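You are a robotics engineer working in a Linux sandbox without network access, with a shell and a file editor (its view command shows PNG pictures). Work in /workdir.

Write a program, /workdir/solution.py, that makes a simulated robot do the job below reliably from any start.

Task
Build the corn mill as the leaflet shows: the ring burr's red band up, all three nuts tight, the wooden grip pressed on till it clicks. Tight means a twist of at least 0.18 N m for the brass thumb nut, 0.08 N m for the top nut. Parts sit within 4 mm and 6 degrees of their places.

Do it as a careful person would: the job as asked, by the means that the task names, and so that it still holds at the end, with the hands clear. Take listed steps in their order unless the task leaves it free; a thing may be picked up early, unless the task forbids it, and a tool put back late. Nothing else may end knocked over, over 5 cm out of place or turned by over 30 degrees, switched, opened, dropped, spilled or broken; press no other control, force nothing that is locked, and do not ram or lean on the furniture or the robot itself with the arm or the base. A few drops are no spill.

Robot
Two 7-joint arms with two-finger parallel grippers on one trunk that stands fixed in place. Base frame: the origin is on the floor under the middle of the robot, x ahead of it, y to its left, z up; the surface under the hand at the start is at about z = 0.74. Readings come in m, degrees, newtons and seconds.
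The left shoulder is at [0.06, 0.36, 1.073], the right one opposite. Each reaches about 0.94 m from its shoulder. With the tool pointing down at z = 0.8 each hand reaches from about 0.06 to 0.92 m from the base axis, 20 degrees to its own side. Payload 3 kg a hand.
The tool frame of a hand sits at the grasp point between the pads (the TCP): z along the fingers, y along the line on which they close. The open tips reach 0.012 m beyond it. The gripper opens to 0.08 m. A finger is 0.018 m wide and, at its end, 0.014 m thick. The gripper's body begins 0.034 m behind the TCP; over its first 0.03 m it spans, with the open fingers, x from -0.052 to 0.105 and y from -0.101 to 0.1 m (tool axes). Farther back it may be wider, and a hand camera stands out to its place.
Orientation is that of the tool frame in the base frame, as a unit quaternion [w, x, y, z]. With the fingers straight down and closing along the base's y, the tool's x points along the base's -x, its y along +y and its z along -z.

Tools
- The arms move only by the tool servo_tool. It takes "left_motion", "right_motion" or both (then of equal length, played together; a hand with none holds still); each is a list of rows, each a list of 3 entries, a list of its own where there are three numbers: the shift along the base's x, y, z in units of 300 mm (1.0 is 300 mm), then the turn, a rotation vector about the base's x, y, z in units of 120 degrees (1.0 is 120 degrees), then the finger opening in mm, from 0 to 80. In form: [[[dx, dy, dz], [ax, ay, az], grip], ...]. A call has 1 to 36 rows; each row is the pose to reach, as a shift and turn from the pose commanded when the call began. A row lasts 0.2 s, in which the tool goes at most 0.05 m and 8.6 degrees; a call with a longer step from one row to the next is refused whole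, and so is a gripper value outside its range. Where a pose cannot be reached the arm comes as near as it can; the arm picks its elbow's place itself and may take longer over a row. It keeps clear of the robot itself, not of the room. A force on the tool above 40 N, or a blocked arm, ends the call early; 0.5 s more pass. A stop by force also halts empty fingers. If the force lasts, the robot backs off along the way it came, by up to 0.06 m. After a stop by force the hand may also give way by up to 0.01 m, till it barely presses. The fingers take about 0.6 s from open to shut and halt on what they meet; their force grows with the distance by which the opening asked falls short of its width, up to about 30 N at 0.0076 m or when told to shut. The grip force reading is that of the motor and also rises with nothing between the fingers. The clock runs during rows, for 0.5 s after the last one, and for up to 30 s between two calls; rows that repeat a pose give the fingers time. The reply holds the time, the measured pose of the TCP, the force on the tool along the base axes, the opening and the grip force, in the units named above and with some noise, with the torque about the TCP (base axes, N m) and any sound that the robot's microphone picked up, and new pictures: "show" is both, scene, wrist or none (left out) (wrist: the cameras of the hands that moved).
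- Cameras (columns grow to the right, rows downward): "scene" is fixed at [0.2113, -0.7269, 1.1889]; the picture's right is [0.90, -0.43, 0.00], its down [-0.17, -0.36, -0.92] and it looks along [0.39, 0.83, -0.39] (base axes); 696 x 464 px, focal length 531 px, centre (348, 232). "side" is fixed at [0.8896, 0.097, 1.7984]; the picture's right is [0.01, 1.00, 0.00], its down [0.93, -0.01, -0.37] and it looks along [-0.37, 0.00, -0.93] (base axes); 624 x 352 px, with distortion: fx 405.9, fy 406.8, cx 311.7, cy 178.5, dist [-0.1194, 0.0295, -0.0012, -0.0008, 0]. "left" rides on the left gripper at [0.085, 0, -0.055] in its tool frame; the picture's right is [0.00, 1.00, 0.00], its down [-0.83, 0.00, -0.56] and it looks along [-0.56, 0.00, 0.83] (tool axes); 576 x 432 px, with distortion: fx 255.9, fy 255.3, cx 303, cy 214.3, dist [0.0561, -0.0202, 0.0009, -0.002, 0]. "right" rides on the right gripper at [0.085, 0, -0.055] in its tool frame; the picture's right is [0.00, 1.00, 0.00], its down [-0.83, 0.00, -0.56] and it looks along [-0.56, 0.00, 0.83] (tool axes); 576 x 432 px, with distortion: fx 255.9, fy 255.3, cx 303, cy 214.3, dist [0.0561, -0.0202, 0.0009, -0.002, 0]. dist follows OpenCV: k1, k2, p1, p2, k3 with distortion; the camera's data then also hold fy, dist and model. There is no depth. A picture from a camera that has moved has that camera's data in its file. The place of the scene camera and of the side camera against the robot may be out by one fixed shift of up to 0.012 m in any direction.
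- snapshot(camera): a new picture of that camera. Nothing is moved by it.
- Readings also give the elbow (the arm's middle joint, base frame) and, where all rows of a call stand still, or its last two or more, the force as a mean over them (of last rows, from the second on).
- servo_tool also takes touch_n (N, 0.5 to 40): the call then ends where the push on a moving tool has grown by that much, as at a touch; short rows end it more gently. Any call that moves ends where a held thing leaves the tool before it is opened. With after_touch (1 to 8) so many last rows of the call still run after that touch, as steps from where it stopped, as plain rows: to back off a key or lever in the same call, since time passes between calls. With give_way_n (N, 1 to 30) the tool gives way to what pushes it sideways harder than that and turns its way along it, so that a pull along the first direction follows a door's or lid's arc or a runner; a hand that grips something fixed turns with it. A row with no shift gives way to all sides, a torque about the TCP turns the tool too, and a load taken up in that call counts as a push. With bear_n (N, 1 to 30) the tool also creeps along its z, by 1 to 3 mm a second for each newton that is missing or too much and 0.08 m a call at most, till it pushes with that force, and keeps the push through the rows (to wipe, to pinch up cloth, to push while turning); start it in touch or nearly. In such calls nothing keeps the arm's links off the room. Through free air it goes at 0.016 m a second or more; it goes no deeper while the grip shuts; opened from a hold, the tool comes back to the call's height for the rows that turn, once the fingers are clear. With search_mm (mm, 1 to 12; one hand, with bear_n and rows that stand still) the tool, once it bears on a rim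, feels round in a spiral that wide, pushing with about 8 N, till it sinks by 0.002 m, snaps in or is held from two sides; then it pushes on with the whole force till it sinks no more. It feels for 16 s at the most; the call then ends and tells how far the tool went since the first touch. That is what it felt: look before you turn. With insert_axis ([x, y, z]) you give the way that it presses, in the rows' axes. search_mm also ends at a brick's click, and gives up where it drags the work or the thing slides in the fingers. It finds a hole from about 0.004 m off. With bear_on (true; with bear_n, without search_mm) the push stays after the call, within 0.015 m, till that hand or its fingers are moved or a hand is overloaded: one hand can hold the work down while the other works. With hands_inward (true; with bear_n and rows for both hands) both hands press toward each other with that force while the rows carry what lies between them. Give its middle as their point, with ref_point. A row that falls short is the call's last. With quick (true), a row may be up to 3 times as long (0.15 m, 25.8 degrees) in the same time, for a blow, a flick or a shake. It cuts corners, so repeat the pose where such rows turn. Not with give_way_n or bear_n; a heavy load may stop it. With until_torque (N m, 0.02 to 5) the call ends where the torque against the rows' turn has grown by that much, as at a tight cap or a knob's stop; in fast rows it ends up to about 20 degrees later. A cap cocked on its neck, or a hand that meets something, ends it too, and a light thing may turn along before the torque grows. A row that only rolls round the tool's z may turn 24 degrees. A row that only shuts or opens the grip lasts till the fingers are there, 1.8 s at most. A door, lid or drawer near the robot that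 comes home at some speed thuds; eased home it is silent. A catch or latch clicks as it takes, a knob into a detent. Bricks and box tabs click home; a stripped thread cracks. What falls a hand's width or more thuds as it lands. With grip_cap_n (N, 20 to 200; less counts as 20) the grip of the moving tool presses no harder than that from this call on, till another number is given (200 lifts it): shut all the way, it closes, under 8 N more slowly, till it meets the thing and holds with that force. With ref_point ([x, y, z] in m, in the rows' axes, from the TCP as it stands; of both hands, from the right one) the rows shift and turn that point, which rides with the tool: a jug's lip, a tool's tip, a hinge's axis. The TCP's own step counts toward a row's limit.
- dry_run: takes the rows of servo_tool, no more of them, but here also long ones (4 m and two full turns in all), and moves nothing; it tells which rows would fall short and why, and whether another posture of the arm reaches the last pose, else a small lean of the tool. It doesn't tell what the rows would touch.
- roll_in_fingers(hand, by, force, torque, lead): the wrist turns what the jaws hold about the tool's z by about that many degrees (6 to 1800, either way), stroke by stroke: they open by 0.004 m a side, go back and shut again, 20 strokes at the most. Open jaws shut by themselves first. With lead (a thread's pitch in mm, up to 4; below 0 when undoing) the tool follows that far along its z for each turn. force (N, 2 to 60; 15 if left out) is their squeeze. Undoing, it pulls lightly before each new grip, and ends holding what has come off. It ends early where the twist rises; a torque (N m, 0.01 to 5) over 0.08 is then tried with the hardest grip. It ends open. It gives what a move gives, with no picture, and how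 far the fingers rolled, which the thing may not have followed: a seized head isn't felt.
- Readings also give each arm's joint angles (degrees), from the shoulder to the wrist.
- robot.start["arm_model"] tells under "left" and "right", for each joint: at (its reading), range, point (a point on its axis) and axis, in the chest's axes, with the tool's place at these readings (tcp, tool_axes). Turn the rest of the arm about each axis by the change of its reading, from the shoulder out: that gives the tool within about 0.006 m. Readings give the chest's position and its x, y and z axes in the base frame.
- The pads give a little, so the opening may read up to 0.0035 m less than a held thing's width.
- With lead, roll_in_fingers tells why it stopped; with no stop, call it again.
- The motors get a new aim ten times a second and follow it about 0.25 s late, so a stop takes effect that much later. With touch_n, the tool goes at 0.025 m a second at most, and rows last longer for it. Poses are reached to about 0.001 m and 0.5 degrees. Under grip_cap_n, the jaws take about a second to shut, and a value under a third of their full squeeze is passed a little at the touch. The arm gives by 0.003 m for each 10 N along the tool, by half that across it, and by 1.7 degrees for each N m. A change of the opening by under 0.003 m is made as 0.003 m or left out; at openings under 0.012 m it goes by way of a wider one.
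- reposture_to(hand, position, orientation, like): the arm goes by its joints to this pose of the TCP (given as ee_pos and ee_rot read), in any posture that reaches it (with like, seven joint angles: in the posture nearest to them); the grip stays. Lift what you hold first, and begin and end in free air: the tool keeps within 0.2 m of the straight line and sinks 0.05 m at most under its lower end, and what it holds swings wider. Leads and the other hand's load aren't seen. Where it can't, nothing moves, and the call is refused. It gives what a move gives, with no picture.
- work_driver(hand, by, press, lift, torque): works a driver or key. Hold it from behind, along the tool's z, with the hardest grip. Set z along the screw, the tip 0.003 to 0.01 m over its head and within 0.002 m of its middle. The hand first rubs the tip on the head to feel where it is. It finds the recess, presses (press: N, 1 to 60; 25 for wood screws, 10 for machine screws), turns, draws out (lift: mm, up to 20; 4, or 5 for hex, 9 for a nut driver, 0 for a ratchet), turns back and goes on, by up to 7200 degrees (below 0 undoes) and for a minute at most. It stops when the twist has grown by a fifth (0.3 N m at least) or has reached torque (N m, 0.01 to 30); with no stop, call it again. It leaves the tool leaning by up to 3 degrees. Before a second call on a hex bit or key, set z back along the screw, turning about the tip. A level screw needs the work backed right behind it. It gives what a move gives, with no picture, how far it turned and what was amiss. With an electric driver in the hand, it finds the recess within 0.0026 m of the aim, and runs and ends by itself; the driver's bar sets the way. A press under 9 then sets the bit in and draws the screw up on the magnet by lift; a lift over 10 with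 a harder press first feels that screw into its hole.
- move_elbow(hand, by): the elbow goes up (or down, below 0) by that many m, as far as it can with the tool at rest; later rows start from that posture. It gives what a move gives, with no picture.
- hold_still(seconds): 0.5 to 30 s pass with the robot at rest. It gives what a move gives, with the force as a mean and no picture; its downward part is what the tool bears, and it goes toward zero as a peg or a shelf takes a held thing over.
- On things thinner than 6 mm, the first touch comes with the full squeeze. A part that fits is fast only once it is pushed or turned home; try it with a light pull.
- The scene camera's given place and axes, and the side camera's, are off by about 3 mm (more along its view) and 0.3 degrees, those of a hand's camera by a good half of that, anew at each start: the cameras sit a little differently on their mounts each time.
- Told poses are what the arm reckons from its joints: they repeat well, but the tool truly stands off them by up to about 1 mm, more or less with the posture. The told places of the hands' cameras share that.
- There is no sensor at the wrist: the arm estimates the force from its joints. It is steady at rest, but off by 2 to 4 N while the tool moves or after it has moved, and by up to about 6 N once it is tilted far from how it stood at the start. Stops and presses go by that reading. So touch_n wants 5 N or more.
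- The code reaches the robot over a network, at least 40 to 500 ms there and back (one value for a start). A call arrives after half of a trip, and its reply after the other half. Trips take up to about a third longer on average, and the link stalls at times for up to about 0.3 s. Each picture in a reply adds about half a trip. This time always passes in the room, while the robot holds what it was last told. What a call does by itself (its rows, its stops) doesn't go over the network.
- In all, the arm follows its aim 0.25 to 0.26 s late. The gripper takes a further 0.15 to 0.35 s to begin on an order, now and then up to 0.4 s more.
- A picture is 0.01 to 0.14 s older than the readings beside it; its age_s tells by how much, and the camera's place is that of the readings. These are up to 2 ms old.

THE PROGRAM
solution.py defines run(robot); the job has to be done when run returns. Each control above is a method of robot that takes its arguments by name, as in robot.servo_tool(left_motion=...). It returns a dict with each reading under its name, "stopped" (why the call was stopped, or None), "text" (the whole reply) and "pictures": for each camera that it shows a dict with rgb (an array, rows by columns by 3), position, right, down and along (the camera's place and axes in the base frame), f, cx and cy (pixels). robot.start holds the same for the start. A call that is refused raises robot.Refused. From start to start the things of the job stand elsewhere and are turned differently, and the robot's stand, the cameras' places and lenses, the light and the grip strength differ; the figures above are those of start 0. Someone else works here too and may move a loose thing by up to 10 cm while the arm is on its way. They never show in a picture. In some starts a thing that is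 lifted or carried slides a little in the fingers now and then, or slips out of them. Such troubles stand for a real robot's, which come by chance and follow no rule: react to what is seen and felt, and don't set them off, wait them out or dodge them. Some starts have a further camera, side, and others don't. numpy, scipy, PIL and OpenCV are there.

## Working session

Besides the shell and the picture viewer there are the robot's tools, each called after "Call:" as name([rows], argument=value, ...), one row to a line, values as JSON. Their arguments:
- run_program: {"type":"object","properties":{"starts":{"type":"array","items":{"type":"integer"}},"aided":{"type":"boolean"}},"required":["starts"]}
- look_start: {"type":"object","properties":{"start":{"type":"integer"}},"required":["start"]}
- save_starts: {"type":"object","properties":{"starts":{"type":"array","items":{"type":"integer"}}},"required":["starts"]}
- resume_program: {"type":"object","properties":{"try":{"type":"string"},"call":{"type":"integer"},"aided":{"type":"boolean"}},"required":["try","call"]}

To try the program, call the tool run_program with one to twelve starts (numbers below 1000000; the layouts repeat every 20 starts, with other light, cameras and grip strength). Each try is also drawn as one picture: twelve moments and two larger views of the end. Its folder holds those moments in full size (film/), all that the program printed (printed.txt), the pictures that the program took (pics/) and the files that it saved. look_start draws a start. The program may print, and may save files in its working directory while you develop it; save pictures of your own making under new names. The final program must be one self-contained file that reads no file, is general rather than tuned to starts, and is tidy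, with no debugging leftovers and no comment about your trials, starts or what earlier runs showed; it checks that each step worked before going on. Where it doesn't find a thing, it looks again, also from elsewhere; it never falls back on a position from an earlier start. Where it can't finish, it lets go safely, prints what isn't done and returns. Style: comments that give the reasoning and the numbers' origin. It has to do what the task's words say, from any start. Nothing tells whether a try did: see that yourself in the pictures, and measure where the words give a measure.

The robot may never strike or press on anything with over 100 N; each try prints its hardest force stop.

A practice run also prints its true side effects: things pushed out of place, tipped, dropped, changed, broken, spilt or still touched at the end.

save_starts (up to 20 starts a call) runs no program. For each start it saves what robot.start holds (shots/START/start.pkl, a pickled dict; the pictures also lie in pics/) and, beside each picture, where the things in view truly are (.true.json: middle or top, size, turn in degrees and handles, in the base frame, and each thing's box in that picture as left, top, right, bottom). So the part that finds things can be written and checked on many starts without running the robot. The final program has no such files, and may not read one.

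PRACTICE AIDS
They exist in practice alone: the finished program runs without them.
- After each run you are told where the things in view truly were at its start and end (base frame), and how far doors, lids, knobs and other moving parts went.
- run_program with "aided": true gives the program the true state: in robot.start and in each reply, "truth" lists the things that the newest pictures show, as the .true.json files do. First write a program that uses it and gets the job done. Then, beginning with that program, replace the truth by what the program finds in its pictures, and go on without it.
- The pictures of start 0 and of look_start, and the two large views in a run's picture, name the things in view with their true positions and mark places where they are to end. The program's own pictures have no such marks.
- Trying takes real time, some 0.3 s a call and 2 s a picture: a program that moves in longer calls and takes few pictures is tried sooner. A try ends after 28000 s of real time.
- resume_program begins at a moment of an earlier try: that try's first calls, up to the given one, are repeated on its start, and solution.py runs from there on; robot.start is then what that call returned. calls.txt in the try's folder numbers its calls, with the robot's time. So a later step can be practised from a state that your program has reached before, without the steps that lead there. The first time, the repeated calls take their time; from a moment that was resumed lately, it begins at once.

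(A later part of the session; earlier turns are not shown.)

Call:
run_program(starts=[200,201,202,203,204,205,206,207,208,209], aided=true)

```text
start 200: the program ran to its end; ended at 12 s after 12 calls; force stops 0; side effects: none; picture: runs/015_start200/film.png
truly, at the start (base frame, m): mill body middle [0.555, 0.115, 0.82], turned 174.0 degrees; meal drawer middle [0.473, 0.332, 0.758], turned -72.0 degrees; spindle middle [0.64, 0.309, 0.818], turned -86.0 degrees; cone burr middle [0.687, 0.221, 0.754], turned -90.0 degrees; ring burr middle [0.667, 0.418, 0.754], turned -93.0 degrees; copper hopper middle [0.506, 0.472, 0.765], turned 157.0 degrees; bridge middle [0.735, -0.196, 0.746], turned 172.0 degrees; spacer middle [0.716, -0.02, 0.75], turned 178.0 degrees; crank middle [0.677, -0.281, 0.751], turned -18.0 degrees; brass thumb nut middle [0.64, -0.114, 0.747], turned -38.0 degrees; brass thumb nut middle [0.403, 0.014, 0.747], turned -115.0 degrees; top nut middle [0.533, -0.339, 0.75], turned 128.0 degrees; wooden grip middle [0.514, -0.11, 0.756], turned -75.0 degrees; peg block middle [0.64, 0.309, 0.75], turned -86.0 degrees; mill leaflet middle [0.875, 0.091, 0.873], turned -89.0 degrees
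truly, at the end (base frame, m): mill body middle [0.555, 0.115, 0.82], turned 174.0 degrees; meal drawer middle [0.473, 0.332, 0.758], turned -72.0 degrees; spindle middle [0.64, 0.309, 0.818], turned -86.0 degrees; cone burr middle [0.687, 0.221, 0.754], turned -90.0 degrees; ring burr middle [0.667, 0.418, 0.754], turned -93.0 degrees; copper hopper middle [0.506, 0.472, 0.765], turned 157.0 degrees; bridge middle [0.735, -0.196, 0.746], turned 172.0 degrees; spacer middle [0.716, -0.02, 0.75], turned 178.0 degrees; crank middle [0.677, -0.281, 0.751], turned -18.0 degrees; brass thumb nut middle [0.64, -0.114, 0.747], turned -38.0 degrees; brass thumb nut middle [0.403, 0.014, 0.747], turned -115.0 degrees; top nut middle [0.533, -0.339, 0.75], turned 128.0 degrees; wooden grip middle [0.514, -0.11, 0.756], turned -75.0 degrees; peg block middle [0.64, 0.309, 0.75], turned -86.0 degrees; mill leaflet middle [0.875, 0.091, 0.873], turned -89.0 degrees

start 201: the program ran to its end; ended at 11 s after 12 calls; force stops 0; side effects: none; picture: runs/015_start201/film.png
truly, at the start (base frame, m): mill body middle [0.458, 0.007, 0.82], turned -91.0 degrees; meal drawer middle [0.293, 0.251, 0.758], turned 83.0 degrees; spindle middle [0.486, 0.219, 0.818], turned -90.0 degrees; cone burr middle [0.424, 0.468, 0.754], turned 38.0 degrees; ring burr middle [0.581, 0.278, 0.754], turned 139.0 degrees; copper hopper middle [0.293, 0.437, 0.765], turned 152.0 degrees; bridge middle [0.529, -0.229, 0.746], turned 9.0 degrees; spacer middle [0.53, 0.142, 0.75], turned -107.0 degrees; crank middle [0.296, 0.033, 0.751], turned 138.0 degrees; brass thumb nut middle [0.315, -0.11, 0.747], turned -178.0 degrees; brass thumb nut middle [0.309, 0.127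, 0.747], turned 132.0 degrees; top nut middle [0.609, -0.16, 0.75], turned 163.0 degrees; wooden grip middle [0.404, -0.208, 0.756], turned -22.0 degrees; peg block middle [0.486, 0.219, 0.75], turned -90.0 degrees
truly, at the end (base frame, m): mill body middle [0.458, 0.007, 0.82], turned -91.0 degrees; meal drawer middle [0.293, 0.251, 0.758], turned 83.0 degrees; spindle middle [0.486, 0.219, 0.818], turned -90.0 degrees; cone burr middle [0.424, 0.468, 0.754], turned 38.0 degrees; ring burr middle [0.581, 0.278, 0.754], turned 139.0 degrees; copper hopper middle [0.293, 0.437, 0.765], turned 152.0 degrees; bridge middle [0.529, -0.229, 0.746], turned 9.0 degrees; spacer middle [0.53, 0.142, 0.75], turned -107.0 degrees; crank middle [0.296, 0.033, 0.751], turned 138.0 degrees; brass thumb nut middle [0.315, -0.11, 0.747], turned -178.0 degrees; brass thumb nut middle [0.309, 0.127, 0.747], turned 132.0 degrees; top nut middle [0.609, -0.16, 0.75], turned 163.0 degrees; wooden grip middle [0.404, -0.208, 0.756], turned -22.0 degrees; mill leaflet middle [0.764, 0.002, 0.873], turned -85.0 degrees; peg block middle [0.486, 0.219, 0.75], turned -90.0 degrees

start 202: the program ran to its end; ended at 13 s after 12 calls; force stops 0; side effects: none; picture: runs/015_start202/film.png
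truly, at the start (base frame, m): mill body middle [0.406, -0.009, 0.82], turned -91.0 degrees; meal drawer middle [0.339, 0.179, 0.758], turned -71.0 degrees; spindle middle [0.496, 0.136, 0.818], turned -97.0 degrees; cone burr middle [0.504, 0.263, 0.754], turned 67.0 degrees; ring burr middle [0.56, 0.339, 0.754], turned -98.0 degrees; copper hopper middle [0.379, 0.322, 0.765], turned 179.0 degrees; bridge middle [0.57, -0.27, 0.746], turned -148.0 degrees; spacer middle [0.231, -0.155, 0.75], turned -178.0 degrees; crank middle [0.392, -0.173, 0.751], turned -179.0 degrees; brass thumb nut middle [0.454, -0.264, 0.747], turned 28.0 degrees; brass thumb nut middle [0.242, -0.05, 0.747], turned -37.0 degrees; top nut middle [0.283, -0.285, 0.75], turned 64.0 degrees; wooden grip middle [0.385, -0.237, 0.756], turned 137.0 degrees; peg block middle [0.496, 0.136, 0.75], turned -97.0 degrees; mill leaflet middle [0.715, 0.036, 0.873], turned -108.0 degrees
truly, at the end (base frame, m): mill body middle [0.406, -0.009, 0.82], turned -91.0 degrees; meal drawer middle [0.339, 0.179, 0.758], turned -71.0 degrees; spindle middle [0.496, 0.136, 0.818], turned -97.0 degrees; cone burr middle [0.504, 0.263, 0.754], turned 67.0 degrees; ring burr middle [0.56, 0.339, 0.754], turned -98.0 degrees; copper hopper middle [0.379, 0.322, 0.765], turned 179.0 degrees; bridge middle [0.57, -0.27, 0.746], turned -148.0 degrees; spacer middle [0.231, -0.155, 0.75], turned -178.0 degrees; crank middle [0.392, -0.173, 0.751], turned -179.0 degrees; brass thumb nut middle [0.454, -0.264, 0.747], turned 28.0 degrees; brass thumb nut middle [0.242, -0.05, 0.747], turned -37.0 degrees; top nut middle [0.283, -0.285, 0.75], turned 64.0 degrees; wooden grip middle [0.385, -0.237, 0.756],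 turned 137.0 degrees; mill leaflet middle [0.715, 0.036, 0.873], turned -108.0 degrees; peg block middle [0.496, 0.136, 0.75], turned -97.0 degrees

start 203: the program ran to its end; ended at 15 s after 12 calls; force stops 0; side effects: none; picture: runs/015_start203/film.png
truly, at the start (base frame, m): mill body middle [0.552, -0.12, 0.82], turned 84.0 degrees; meal drawer middle [0.448, 0.108, 0.758], turned -67.0 degrees; spindle middle [0.667, 0.102, 0.818], turned -72.0 degrees; cone burr middle [0.708, 0.009, 0.754], turned -158.0 degrees; ring burr middle [0.655, 0.249, 0.754], turned 133.0 degrees; copper hopper middle [0.483, 0.283, 0.765], turned 157.0 degrees; bridge middle [0.783, -0.329, 0.746], turned -168.0 degrees; spacer middle [0.684, -0.087, 0.75], turned -171.0 degrees; crank middle [0.63, -0.458, 0.751], turned 119.0 degrees; brass thumb nut middle [0.377, -0.086, 0.747], turned 60.0 degrees; brass thumb nut middle [0.407, -0.256, 0.747], turned -71.0 degrees; top nut middle [0.325, -0.025, 0.75], turned 67.0 degrees; wooden grip middle [0.394, -0.404, 0.756], turned 1.0 degrees; peg block middle [0.667, 0.102, 0.75], turned -72.0 degrees
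truly, at the end (base frame, m): mill body middle [0.552, -0.12, 0.82], turned 84.0 degrees; meal drawer middle [0.448, 0.108, 0.758], turned -67.0 degrees; spindle middle [0.667, 0.102, 0.818], turned -72.0 degrees; cone burr middle [0.708, 0.009, 0.754], turned -158.0 degrees; ring burr middle [0.655, 0.249, 0.754], turned 133.0 degrees; copper hopper middle [0.483, 0.283, 0.765], turned 157.0 degrees; bridge middle [0.783, -0.329, 0.746], turned -168.0 degrees; spacer middle [0.684, -0.087, 0.75], turned -171.0 degrees; crank middle [0.63, -0.458, 0.751], turned 119.0 degrees; brass thumb nut middle [0.377, -0.086, 0.747], turned 60.0 degrees; brass thumb nut middle [0.407, -0.256, 0.747], turned -71.0 degrees; top nut middle [0.325, -0.025, 0.75], turned 67.0 degrees; wooden grip middle [0.394, -0.404, 0.756], turned 1.0 degrees; peg block middle [0.667, 0.102, 0.75], turned -72.0 degrees; mill leaflet middle [0.85, -0.059, 0.873], turned -88.0 degrees

start 204: the program ran to its end; ended at 12 s after 12 calls; force stops 0; side effects: none; picture: runs/015_start204/film.png
truly, at the start (base frame, m): mill body middle [0.458, 0.06, 0.82], turned -95.0 degrees; meal drawer middle [0.343, 0.338, 0.758], turned 85.0 degrees; spindle middle [0.539, 0.212, 0.818], turned -85.0 degrees; cone burr middle [0.454, 0.342, 0.754], turned 160.0 degrees; ring burr middle [0.591, 0.431, 0.754], turned -126.0 degrees; copper hopper middle [0.376, 0.498, 0.765], turned 122.0 degrees; bridge middle [0.677, -0.204, 0.746], turned -71.0 degrees; spacer middle [0.567, -0.157, 0.75], turned -114.0 degrees; crank middle [0.449, -0.181, 0.751], turned 88.0 degrees; brass thumb nut middle [0.278, 0.017, 0.747], turned -8.0 degrees; brass thumb nut middle [0.275,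 0.114, 0.747], turned -51.0 degrees; top nut middle [0.293, -0.182, 0.75], turned -19.0 degrees; wooden grip middle [0.575, -0.096, 0.756], turned -176.0 degrees; peg block middle [0.539, 0.212, 0.75], turned -85.0 degrees; mill leaflet middle [0.745, 0.149, 0.873], turned -84.0 degrees
truly, at the end (base frame, m): mill body middle [0.458, 0.06, 0.82], turned -95.0 degrees; meal drawer middle [0.343, 0.338, 0.758], turned 85.0 degrees; spindle middle [0.539, 0.212, 0.818], turned -85.0 degrees; cone burr middle [0.454, 0.342, 0.754], turned 160.0 degrees; ring burr middle [0.591, 0.431, 0.754], turned -126.0 degrees; copper hopper middle [0.376, 0.498, 0.765], turned 122.0 degrees; bridge middle [0.677, -0.204, 0.746], turned -71.0 degrees; spacer middle [0.567, -0.157, 0.75], turned -114.0 degrees; crank middle [0.449, -0.181, 0.751], turned 88.0 degrees; brass thumb nut middle [0.278, 0.017, 0.747], turned -8.0 degrees; brass thumb nut middle [0.275, 0.114, 0.747], turned -51.0 degrees; top nut middle [0.293, -0.182, 0.75], turned -19.0 degrees; wooden grip middle [0.575, -0.096, 0.756], turned -176.0 degrees; mill leaflet middle [0.745, 0.149, 0.873], turned -84.0 degrees; peg block middle [0.539, 0.212, 0.75], turned -85.0 degrees

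start 205: the program ran to its end; ended at 13 s after 12 calls; force stops 0; side effects: none; picture: runs/015_start205/film.png
truly, at the start (base frame, m): mill body middle [0.412, 0.09, 0.82], turned -84.0 degrees; meal drawer middle [0.299, 0.245, 0.758], turned -92.0 degrees; spindle middle [0.472, 0.273, 0.818], turned -56.0 degrees; cone burr middle [0.56, 0.242, 0.754], turned -155.0 degrees; ring burr middle [0.418, 0.446, 0.754], turned -138.0 degrees; copper hopper middle [0.29, 0.432, 0.765], turned 96.0 degrees; bridge middle [0.568, 0.035, 0.746], turned -111.0 degrees; spacer middle [0.593, 0.177, 0.75], turned 83.0 degrees; crank middle [0.464, -0.076, 0.751], turned 97.0 degrees; brass thumb nut middle [0.264, 0.008, 0.747], turned -56.0 degrees; brass thumb nut middle [0.238, -0.083, 0.747], turned 141.0 degrees; top nut middle [0.365, -0.283, 0.75], turned -53.0 degrees; wooden grip middle [0.402, -0.193, 0.756], turned -77.0 degrees; peg block middle [0.472, 0.273, 0.75], turned -56.0 degrees; mill leaflet middle [0.736, 0.063, 0.873], turned -89.0 degrees
truly, at the end (base frame, m): mill body middle [0.412, 0.09, 0.82], turned -84.0 degrees; meal drawer middle [0.299, 0.245, 0.758], turned -92.0 degrees; spindle middle [0.472, 0.273, 0.818], turned -56.0 degrees; cone burr middle [0.56, 0.242, 0.754], turned -155.0 degrees; ring burr middle [0.418, 0.446, 0.754], turned -138.0 degrees; copper hopper middle [0.29, 0.432, 0.765], turned 96.0 degrees; bridge middle [0.568, 0.035, 0.746], turned -111.0 degrees; spacer middle [0.593, 0.177, 0.75], turned 83.0 degrees; crank middle [0.464, -0.076, 0.751], turned 97.0 degrees; brass thumb nut middle [0.264, 0.008, 0.747], turned -56.0 degrees; brass thumb nut middle [0.238, -0.083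, 0.747], turned 141.0 degrees; top nut middle [0.365, -0.283, 0.75], turned -53.0 degrees; wooden grip middle [0.402, -0.193, 0.756], turned -77.0 degrees; mill leaflet middle [0.736, 0.063, 0.873], turned -89.0 degrees; peg block middle [0.472, 0.273, 0.75], turned -56.0 degrees

start 206: the program ran to its end; ended at 15 s after 12 calls; force stops 0; side effects: none; picture: runs/015_start206/film.png
truly, at the start (base frame, m): mill body middle [0.414, -0.063, 0.82], turned -88.0 degrees; meal drawer middle [0.302, 0.105, 0.758], turned -73.0 degrees; spindle middle [0.48, 0.124, 0.818], turned -79.0 degrees; cone burr middle [0.564, 0.021, 0.754], turned -174.0 degrees; ring burr middle [0.456, 0.213, 0.754], turned -105.0 degrees; copper hopper middle [0.328, 0.324, 0.765], turned -146.0 degrees; bridge middle [0.493, -0.219, 0.746], turned 8.0 degrees; spacer middle [0.236, -0.03, 0.75], turned -76.0 degrees; crank middle [0.538, -0.362, 0.751], turned 54.0 degrees; brass thumb nut middle [0.462, -0.413, 0.747], turned -109.0 degrees; brass thumb nut middle [0.28, -0.13, 0.747], turned 107.0 degrees; top nut middle [0.303, -0.322, 0.75], turned 100.0 degrees; wooden grip middle [0.31, -0.217, 0.756], turned -175.0 degrees; peg block middle [0.48, 0.124, 0.75], turned -79.0 degrees; mill leaflet middle [0.766, -0.117, 0.873], turned -85.0 degrees
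truly, at the end (base frame, m): mill body middle [0.414, -0.063, 0.82], turned -88.0 degrees; meal drawer middle [0.302, 0.105, 0.758], turned -73.0 degrees; spindle middle [0.48, 0.124, 0.818], turned -79.0 degrees; cone burr middle [0.564, 0.021, 0.754], turned -174.0 degrees; ring burr middle [0.456, 0.213, 0.754], turned -105.0 degrees; copper hopper middle [0.328, 0.324, 0.765], turned -146.0 degrees; bridge middle [0.493, -0.219, 0.746], turned 8.0 degrees; spacer middle [0.236, -0.03, 0.75], turned -76.0 degrees; crank middle [0.538, -0.362, 0.751], turned 54.0 degrees; brass thumb nut middle [0.462, -0.413, 0.747], turned -109.0 degrees; brass thumb nut middle [0.28, -0.13, 0.747], turned 107.0 degrees; top nut middle [0.303, -0.322, 0.75], turned 100.0 degrees; wooden grip middle [0.31, -0.217, 0.756], turned -175.0 degrees; mill leaflet middle [0.766, -0.117, 0.873], turned -85.0 degrees; peg block middle [0.48, 0.124, 0.75], turned -79.0 degrees

start 207: the program ran to its end; ended at 12 s after 12 calls; force stops 0; side effects: none; picture: runs/015_start207/film.png
truly, at the start (base frame, m): mill body middle [0.494, 0.071, 0.82], turned 1.0 degrees; meal drawer middle [0.566, 0.345, 0.758], turned 90.0 degrees; spindle middle [0.461, 0.219, 0.818], turned -96.0 degrees; cone burr middle [0.632, 0.254, 0.754], turned -106.0 degrees; ring burr middle [0.683, 0.414, 0.754], turned 103.0 degrees; copper hopper middle [0.389, 0.402, 0.765], turned 144.0 degrees; bridge middle [0.632, -0.154, 0.746], turned -50.0 degrees; spacer middle [0.473, -0.385, 0.75], turned -130.0 degrees; crank middle [0.508, -0.249, 0.751], turned -97.0 degrees; brass thumb nut middle [0.331, -0.049, 0.747], turned -38.0 degrees; brass thumb nut middle [0.635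, 0.068, 0.747], turned 164.0 degrees; top nut middle [0.499, -0.163, 0.75], turned -41.0 degrees; wooden grip middle [0.443, -0.057, 0.756], turned -1.0 degrees; peg block middle [0.461, 0.219, 0.75], turned -96.0 degrees; mill leaflet middle [0.873, 0.085, 0.873], turned -91.0 degrees
truly, at the end (base frame, m): mill body middle [0.494, 0.071, 0.82], turned 1.0 degrees; meal drawer middle [0.566, 0.345, 0.758], turned 90.0 degrees; spindle middle [0.461, 0.219, 0.818], turned -96.0 degrees; cone burr middle [0.632, 0.254, 0.754], turned -106.0 degrees; ring burr middle [0.683, 0.414, 0.754], turned 103.0 degrees; copper hopper middle [0.389, 0.402, 0.765], turned 144.0 degrees; bridge middle [0.632, -0.154, 0.746], turned -50.0 degrees; spacer middle [0.473, -0.385, 0.75], turned -130.0 degrees; crank middle [0.508, -0.249, 0.751], turned -97.0 degrees; brass thumb nut middle [0.331, -0.049, 0.747], turned -38.0 degrees; brass thumb nut middle [0.635, 0.068, 0.747], turned 164.0 degrees; top nut middle [0.499, -0.163, 0.75], turned -41.0 degrees; wooden grip middle [0.443, -0.057, 0.756], turned -1.0 degrees; mill leaflet middle [0.873, 0.085, 0.873], turned -91.0 degrees; peg block middle [0.461, 0.219, 0.75], turned -96.0 degrees

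start 208: the program ran to its end; ended at 13 s after 12 calls; force stops 0; side effects: none; picture: runs/015_start208/film.png
truly, at the start (base frame, m): mill body middle [0.421, -0.03, 0.82], turned -90.0 degrees; meal drawer middle [0.398, 0.16, 0.758], turned -148.0 degrees; spindle middle [0.54, 0.142, 0.818], turned -77.0 degrees; cone burr middle [0.576, 0.303, 0.754], turned -12.0 degrees; ring burr middle [0.646, 0.197, 0.754], turned -127.0 degrees; copper hopper middle [0.339, 0.347, 0.765], turned -45.0 degrees; bridge middle [0.361, -0.364, 0.746], turned -166.0 degrees; spacer middle [0.249, -0.163, 0.75], turned 112.0 degrees; crank middle [0.267, -0.035, 0.751], turned -41.0 degrees; brass thumb nut middle [0.345, -0.215, 0.747], turned 112.0 degrees; brass thumb nut middle [0.31, -0.278, 0.747], turned -167.0 degrees; top nut middle [0.446, -0.162, 0.75], turned -26.0 degrees; wooden grip middle [0.438, -0.235, 0.756], turned 88.0 degrees; peg block middle [0.54, 0.142, 0.75], turned -77.0 degrees; mill leaflet middle [0.689, -0.138, 0.873], turned -96.0 degrees
truly, at the end (base frame, m): mill body middle [0.421, -0.03, 0.82], turned -90.0 degrees; meal drawer middle [0.398, 0.16, 0.758], turned -148.0 degrees; spindle middle [0.54, 0.142, 0.818], turned -77.0 degrees; cone burr middle [0.576, 0.303, 0.754], turned -12.0 degrees; ring burr middle [0.646, 0.197, 0.754], turned -127.0 degrees; copper hopper middle [0.339, 0.347, 0.765], turned -45.0 degrees; bridge middle [0.361, -0.364, 0.746], turned -166.0 degrees; spacer middle [0.249, -0.163, 0.75], turned 112.0 degrees; crank middle [0.267, -0.035, 0.751], turned -41.0 degrees; brass thumb nut middle [0.345, -0.215, 0.747], turned 112.0 degrees; brass thumb nut middle [0.31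, -0.278, 0.747], turned -167.0 degrees; top nut middle [0.446, -0.162, 0.75], turned -26.0 degrees; wooden grip middle [0.438, -0.235, 0.756], turned 88.0 degrees; mill leaflet middle [0.689, -0.138, 0.873], turned -96.0 degrees; peg block middle [0.54, 0.142, 0.75], turned -77.0 degrees

start 209: the program ran to its end; ended at 12 s after 12 calls; force stops 0; side effects: none; picture: runs/015_start209/film.png
truly, at the start (base frame, m): mill body middle [0.47, 0.047, 0.82], turned 177.0 degrees; meal drawer middle [0.28, 0.145, 0.758], turned -28.0 degrees; spindle middle [0.419, 0.217, 0.818], turned -69.0 degrees; cone burr middle [0.412, 0.38, 0.754], turned 106.0 degrees; ring burr middle [0.594, 0.215, 0.754], turned 92.0 degrees; copper hopper middle [0.286, 0.385, 0.765], turned 136.0 degrees; bridge middle [0.47, -0.228, 0.746], turned 14.0 degrees; spacer middle [0.251, -0.141, 0.75], turned -58.0 degrees; crank middle [0.634, -0.247, 0.751], turned -104.0 degrees; brass thumb nut middle [0.561, -0.139, 0.747], turned 40.0 degrees; brass thumb nut middle [0.51, -0.105, 0.747], turned -56.0 degrees; top nut middle [0.371, -0.31, 0.75], turned 20.0 degrees; wooden grip middle [0.371, -0.409, 0.756], turned 28.0 degrees; mill leaflet middle [0.759, 0.042, 0.873], turned -91.0 degrees; peg block middle [0.419, 0.217, 0.75], turned -69.0 degrees
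truly, at the end (base frame, m): mill body middle [0.47, 0.047, 0.82], turned 177.0 degrees; meal drawer middle [0.28, 0.145, 0.758], turned -28.0 degrees; spindle middle [0.419, 0.217, 0.818], turned -69.0 degrees; cone burr middle [0.412, 0.38, 0.754], turned 106.0 degrees; ring burr middle [0.594, 0.215, 0.754], turned 92.0 degrees; copper hopper middle [0.286, 0.385, 0.765], turned 136.0 degrees; bridge middle [0.47, -0.228, 0.746], turned 14.0 degrees; spacer middle [0.251, -0.141, 0.75], turned -58.0 degrees; crank middle [0.634, -0.247, 0.751], turned -104.0 degrees; brass thumb nut middle [0.561, -0.139, 0.747], turned 40.0 degrees; brass thumb nut middle [0.51, -0.105, 0.747], turned -56.0 degrees; top nut middle [0.371, -0.31, 0.75], turned 20.0 degrees; wooden grip middle [0.371, -0.409, 0.756], turned 28.0 degrees; mill leaflet middle [0.759, 0.042, 0.873], turned -91.0 degrees; peg block middle [0.419, 0.217, 0.75], turned -69.0 degrees
```

Call:
run_program(starts=[210,212,213,214,216], aided=true)

```text
start 210: the program ran to its end; ended at 13 s after 12 calls; force stops 0; side effects: none; picture: runs/016_start210/film.png
truly, at the start (base frame, m): mill body middle [0.417, -0.025, 0.82], turned 116.0 degrees; meal drawer middle [0.302, 0.19, 0.758], turned -92.0 degrees; spindle middle [0.513, 0.154, 0.818], turned -76.0 degrees; cone burr middle [0.469, 0.368, 0.754], turned -165.0 degrees; ring burr middle [0.574, 0.271, 0.754], turned 4.0 degrees; copper hopper middle [0.306, 0.328, 0.765], turned 74.0 degrees; bridge middle [0.553, -0.379, 0.746], turned 18.0 degrees; spacer middle [0.507, -0.246, 0.75], turned 84.0 degrees; crank middle [0.548, -0.255, 0.751], turned -90.0 degrees; brass thumb nut middle [0.248, -0.02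, 0.747], turned -97.0 degrees; brass thumb nut middle [0.413, -0.199, 0.747], turned -179.0 degrees; top nut middle [0.287, -0.287, 0.75], turned 78.0 degrees; wooden grip middle [0.333, -0.21, 0.756], turned 129.0 degrees; peg block middle [0.513, 0.154, 0.75], turned -76.0 degrees; mill leaflet middle [0.742, -0.109, 0.873], turned -90.0 degrees
truly, at the end (base frame, m): mill body middle [0.417, -0.025, 0.82], turned 116.0 degrees; meal drawer middle [0.302, 0.19, 0.758], turned -92.0 degrees; spindle middle [0.513, 0.154, 0.818], turned -76.0 degrees; cone burr middle [0.469, 0.368, 0.754], turned -165.0 degrees; ring burr middle [0.574, 0.271, 0.754], turned 4.0 degrees; copper hopper middle [0.306, 0.328, 0.765], turned 74.0 degrees; bridge middle [0.553, -0.379, 0.746], turned 18.0 degrees; spacer middle [0.507, -0.246, 0.75], turned 84.0 degrees; crank middle [0.548, -0.255, 0.751], turned -90.0 degrees; brass thumb nut middle [0.248, -0.02, 0.747], turned -97.0 degrees; brass thumb nut middle [0.413, -0.199, 0.747], turned -179.0 degrees; top nut middle [0.287, -0.287, 0.75], turned 78.0 degrees; wooden grip middle [0.333, -0.21, 0.756], turned 129.0 degrees; mill leaflet middle [0.742, -0.109, 0.873], turned -90.0 degrees; peg block middle [0.513, 0.154, 0.75], turned -76.0 degrees

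start 212: the program ran to its end; ended at 11 s after 12 calls; force stops 0; side effects: none; picture: runs/016_start212/film.png
truly, at the start (base frame, m): mill body middle [0.501, -0.036, 0.82], turned -91.0 degrees; meal drawer middle [0.391, 0.174, 0.758], turned 159.0 degrees; spindle middle [0.582, 0.152, 0.818], turned -71.0 degrees; cone burr middle [0.666, -0.131, 0.754], turned -53.0 degrees; ring burr middle [0.634, 0.296, 0.754], turned 62.0 degrees; copper hopper middle [0.411, 0.373, 0.765], turned 141.0 degrees; bridge middle [0.588, -0.421, 0.746], turned -159.0 degrees; spacer middle [0.565, 0.087, 0.75], turned -96.0 degrees; crank middle [0.666, -0.281, 0.751], turned -92.0 degrees; brass thumb nut middle [0.373, 0.069, 0.747], turned -74.0 degrees; brass thumb nut middle [0.356, -0.284, 0.747], turned -163.0 degrees; top nut middle [0.385, -0.237, 0.75], turned 87.0 degrees; wooden grip middle [0.676, -0.193, 0.756], turned 69.0 degrees; peg block middle [0.582, 0.152, 0.75], turned -71.0 degrees
truly, at the end (base frame, m): mill body middle [0.501, -0.036, 0.82], turned -91.0 degrees; meal drawer middle [0.391, 0.174, 0.758], turned 159.0 degrees; spindle middle [0.582, 0.152, 0.818], turned -71.0 degrees; cone burr middle [0.666, -0.131, 0.754], turned -53.0 degrees; ring burr middle [0.634, 0.296, 0.754], turned 62.0 degrees; copper hopper middle [0.411, 0.373, 0.765], turned 141.0 degrees; bridge middle [0.588, -0.421, 0.746], turned -159.0 degrees; spacer middle [0.565, 0.087, 0.75], turned -96.0 degrees; crank middle [0.666, -0.281, 0.751], turned -92.0 degrees; brass thumb nut middle [0.373, 0.069, 0.747], turned -74.0 degrees; brass thumb nut middle [0.356, -0.284, 0.747], turned -163.0 degrees; top nut middle [0.385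, -0.237, 0.75], turned 87.0 degrees; wooden grip middle [0.676, -0.193, 0.756], turned 69.0 degrees; mill leaflet middle [0.831, -0.109, 0.873], turned -96.0 degrees; peg block middle [0.582, 0.152, 0.75], turned -71.0 degrees

start 213: the program ran to its end; ended at 15 s after 12 calls; force stops 0; side effects: none; picture: runs/016_start213/film.png
truly, at the start (base frame, m): mill body middle [0.529, -0.036, 0.82], turned -108.0 degrees; meal drawer middle [0.518, 0.176, 0.758], turned -68.0 degrees; spindle middle [0.682, 0.155, 0.818], turned -113.0 degrees; cone burr middle [0.7, 0.072, 0.754], turned -159.0 degrees; ring burr middle [0.738, 0.256, 0.754], turned -87.0 degrees; copper hopper middle [0.549, 0.311, 0.765], turned -73.0 degrees; bridge middle [0.71, -0.065, 0.746], turned 69.0 degrees; spacer middle [0.606, -0.185, 0.75], turned 77.0 degrees; crank middle [0.589, -0.309, 0.751], turned -117.0 degrees; brass thumb nut middle [0.415, -0.292, 0.747], turned -21.0 degrees; brass thumb nut middle [0.543, -0.185, 0.747], turned 136.0 degrees; top nut middle [0.457, -0.189, 0.75], turned -147.0 degrees; wooden grip middle [0.604, -0.407, 0.756], turned -65.0 degrees; peg block middle [0.682, 0.155, 0.75], turned -113.0 degrees; mill leaflet middle [0.906, -0.11, 0.873], turned -97.0 degrees
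truly, at the end (base frame, m): mill body middle [0.529, -0.036, 0.82], turned -108.0 degrees; meal drawer middle [0.518, 0.176, 0.758], turned -68.0 degrees; spindle middle [0.682, 0.155, 0.818], turned -113.0 degrees; cone burr middle [0.7, 0.072, 0.754], turned -159.0 degrees; ring burr middle [0.738, 0.256, 0.754], turned -87.0 degrees; copper hopper middle [0.549, 0.311, 0.765], turned -73.0 degrees; bridge middle [0.71, -0.065, 0.746], turned 69.0 degrees; spacer middle [0.606, -0.185, 0.75], turned 77.0 degrees; crank middle [0.589, -0.309, 0.751], turned -117.0 degrees; brass thumb nut middle [0.415, -0.292, 0.747], turned -21.0 degrees; brass thumb nut middle [0.543, -0.185, 0.747], turned 136.0 degrees; top nut middle [0.457, -0.189, 0.75], turned -147.0 degrees; wooden grip middle [0.604, -0.407, 0.756], turned -65.0 degrees; peg block middle [0.682, 0.155, 0.75], turned -113.0 degrees; mill leaflet middle [0.906, -0.11, 0.873], turned -97.0 degrees

start 214: the program ran to its end; ended at 12 s after 12 calls; force stops 0; side effects: none; picture: runs/016_start214/film.png
truly, at the start (base frame, m): mill body middle [0.43, 0.033, 0.82], turned -90.0 degrees; meal drawer middle [0.611, 0.332, 0.758], turned 95.0 degrees; spindle middle [0.492, 0.185, 0.818], turned -70.0 degrees; cone burr middle [0.246, -0.014, 0.754], turned -139.0 degrees; ring burr middle [0.444, 0.371, 0.754], turned -102.0 degrees; copper hopper middle [0.275, 0.424, 0.765], turned 83.0 degrees; bridge middle [0.588, -0.212, 0.746], turned 98.0 degrees; spacer middle [0.499, -0.185, 0.75], turned 40.0 degrees; crank middle [0.429, -0.185, 0.751], turned 103.0 degrees; brass thumb nut middle [0.569, -0.04, 0.747], turned 157.0 degrees; brass thumb nut middle [0.497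, -0.301, 0.747], turned -104.0 degrees; top nut middle [0.354, -0.163, 0.75], turned 56.0 degrees; wooden grip middle [0.362, -0.218, 0.756], turned 80.0 degrees; peg block middle [0.492, 0.185, 0.75], turned -70.0 degrees; mill leaflet middle [0.741, -0.023, 0.873], turned -91.0 degrees
truly, at the end (base frame, m): mill body middle [0.43, 0.033, 0.82], turned -90.0 degrees; meal drawer middle [0.611, 0.332, 0.758], turned 95.0 degrees; spindle middle [0.492, 0.185, 0.818], turned -70.0 degrees; cone burr middle [0.246, -0.014, 0.754], turned -139.0 degrees; ring burr middle [0.444, 0.371, 0.754], turned -102.0 degrees; copper hopper middle [0.275, 0.424, 0.765], turned 83.0 degrees; bridge middle [0.588, -0.212, 0.746], turned 98.0 degrees; spacer middle [0.499, -0.185, 0.75], turned 40.0 degrees; crank middle [0.429, -0.185, 0.751], turned 103.0 degrees; brass thumb nut middle [0.569, -0.04, 0.747], turned 157.0 degrees; brass thumb nut middle [0.497, -0.301, 0.747], turned -104.0 degrees; top nut middle [0.354, -0.163, 0.75], turned 56.0 degrees; wooden grip middle [0.362, -0.218, 0.756], turned 80.0 degrees; mill leaflet middle [0.741, -0.023, 0.873], turned -91.0 degrees; peg block middle [0.492, 0.185, 0.75], turned -70.0 degrees

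start 216: the program ran to its end; ended at 14 s after 12 calls; force stops 0; side effects: none; picture: runs/016_start216/film.png
truly, at the start (base frame, m): mill body middle [0.421, 0.02, 0.82], turned -90.0 degrees; meal drawer middle [0.379, 0.205, 0.758], turned -91.0 degrees; spindle middle [0.503, 0.198, 0.818], turned -69.0 degrees; cone burr middle [0.48, 0.325, 0.754], turned 10.0 degrees; ring burr middle [0.25, 0.171, 0.754], turned -66.0 degrees; copper hopper middle [0.371, 0.41, 0.765], turned 108.0 degrees; bridge middle [0.491, -0.279, 0.746], turned 139.0 degrees; spacer middle [0.213, -0.137, 0.75], turned -17.0 degrees; crank middle [0.253, 0.017, 0.751], turned 42.0 degrees; brass thumb nut middle [0.489, -0.372, 0.747], turned 99.0 degrees; brass thumb nut middle [0.449, -0.12, 0.747], turned 178.0 degrees; top nut middle [0.563, -0.165, 0.75], turned 104.0 degrees; wooden grip middle [0.564, -0.059, 0.756], turned 146.0 degrees; mill leaflet middle [0.715, 0.056, 0.873], turned -87.0 degrees; peg block middle [0.503, 0.198, 0.75], turned -69.0 degrees
truly, at the end (base frame, m): mill body middle [0.421, 0.02, 0.82], turned -90.0 degrees; meal drawer middle [0.379, 0.205, 0.758], turned -91.0 degrees; spindle middle [0.503, 0.198, 0.818], turned -69.0 degrees; cone burr middle [0.48, 0.325, 0.754], turned 10.0 degrees; ring burr middle [0.25, 0.171, 0.754], turned -66.0 degrees; copper hopper middle [0.371, 0.41, 0.765], turned 108.0 degrees; bridge middle [0.491, -0.279, 0.746], turned 139.0 degrees; spacer middle [0.213, -0.137, 0.75], turned -17.0 degrees; crank middle [0.253, 0.017, 0.751], turned 42.0 degrees; brass thumb nut middle [0.489, -0.372, 0.747], turned 99.0 degrees; brass thumb nut middle [0.449, -0.12, 0.747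], turned 178.0 degrees; top nut middle [0.563, -0.165, 0.75], turned 104.0 degrees; wooden grip middle [0.564, -0.059, 0.756], turned 146.0 degrees; mill leaflet middle [0.715, 0.056, 0.873], turned -87.0 degrees; peg block middle [0.503, 0.198, 0.75], turned -69.0 degrees
```

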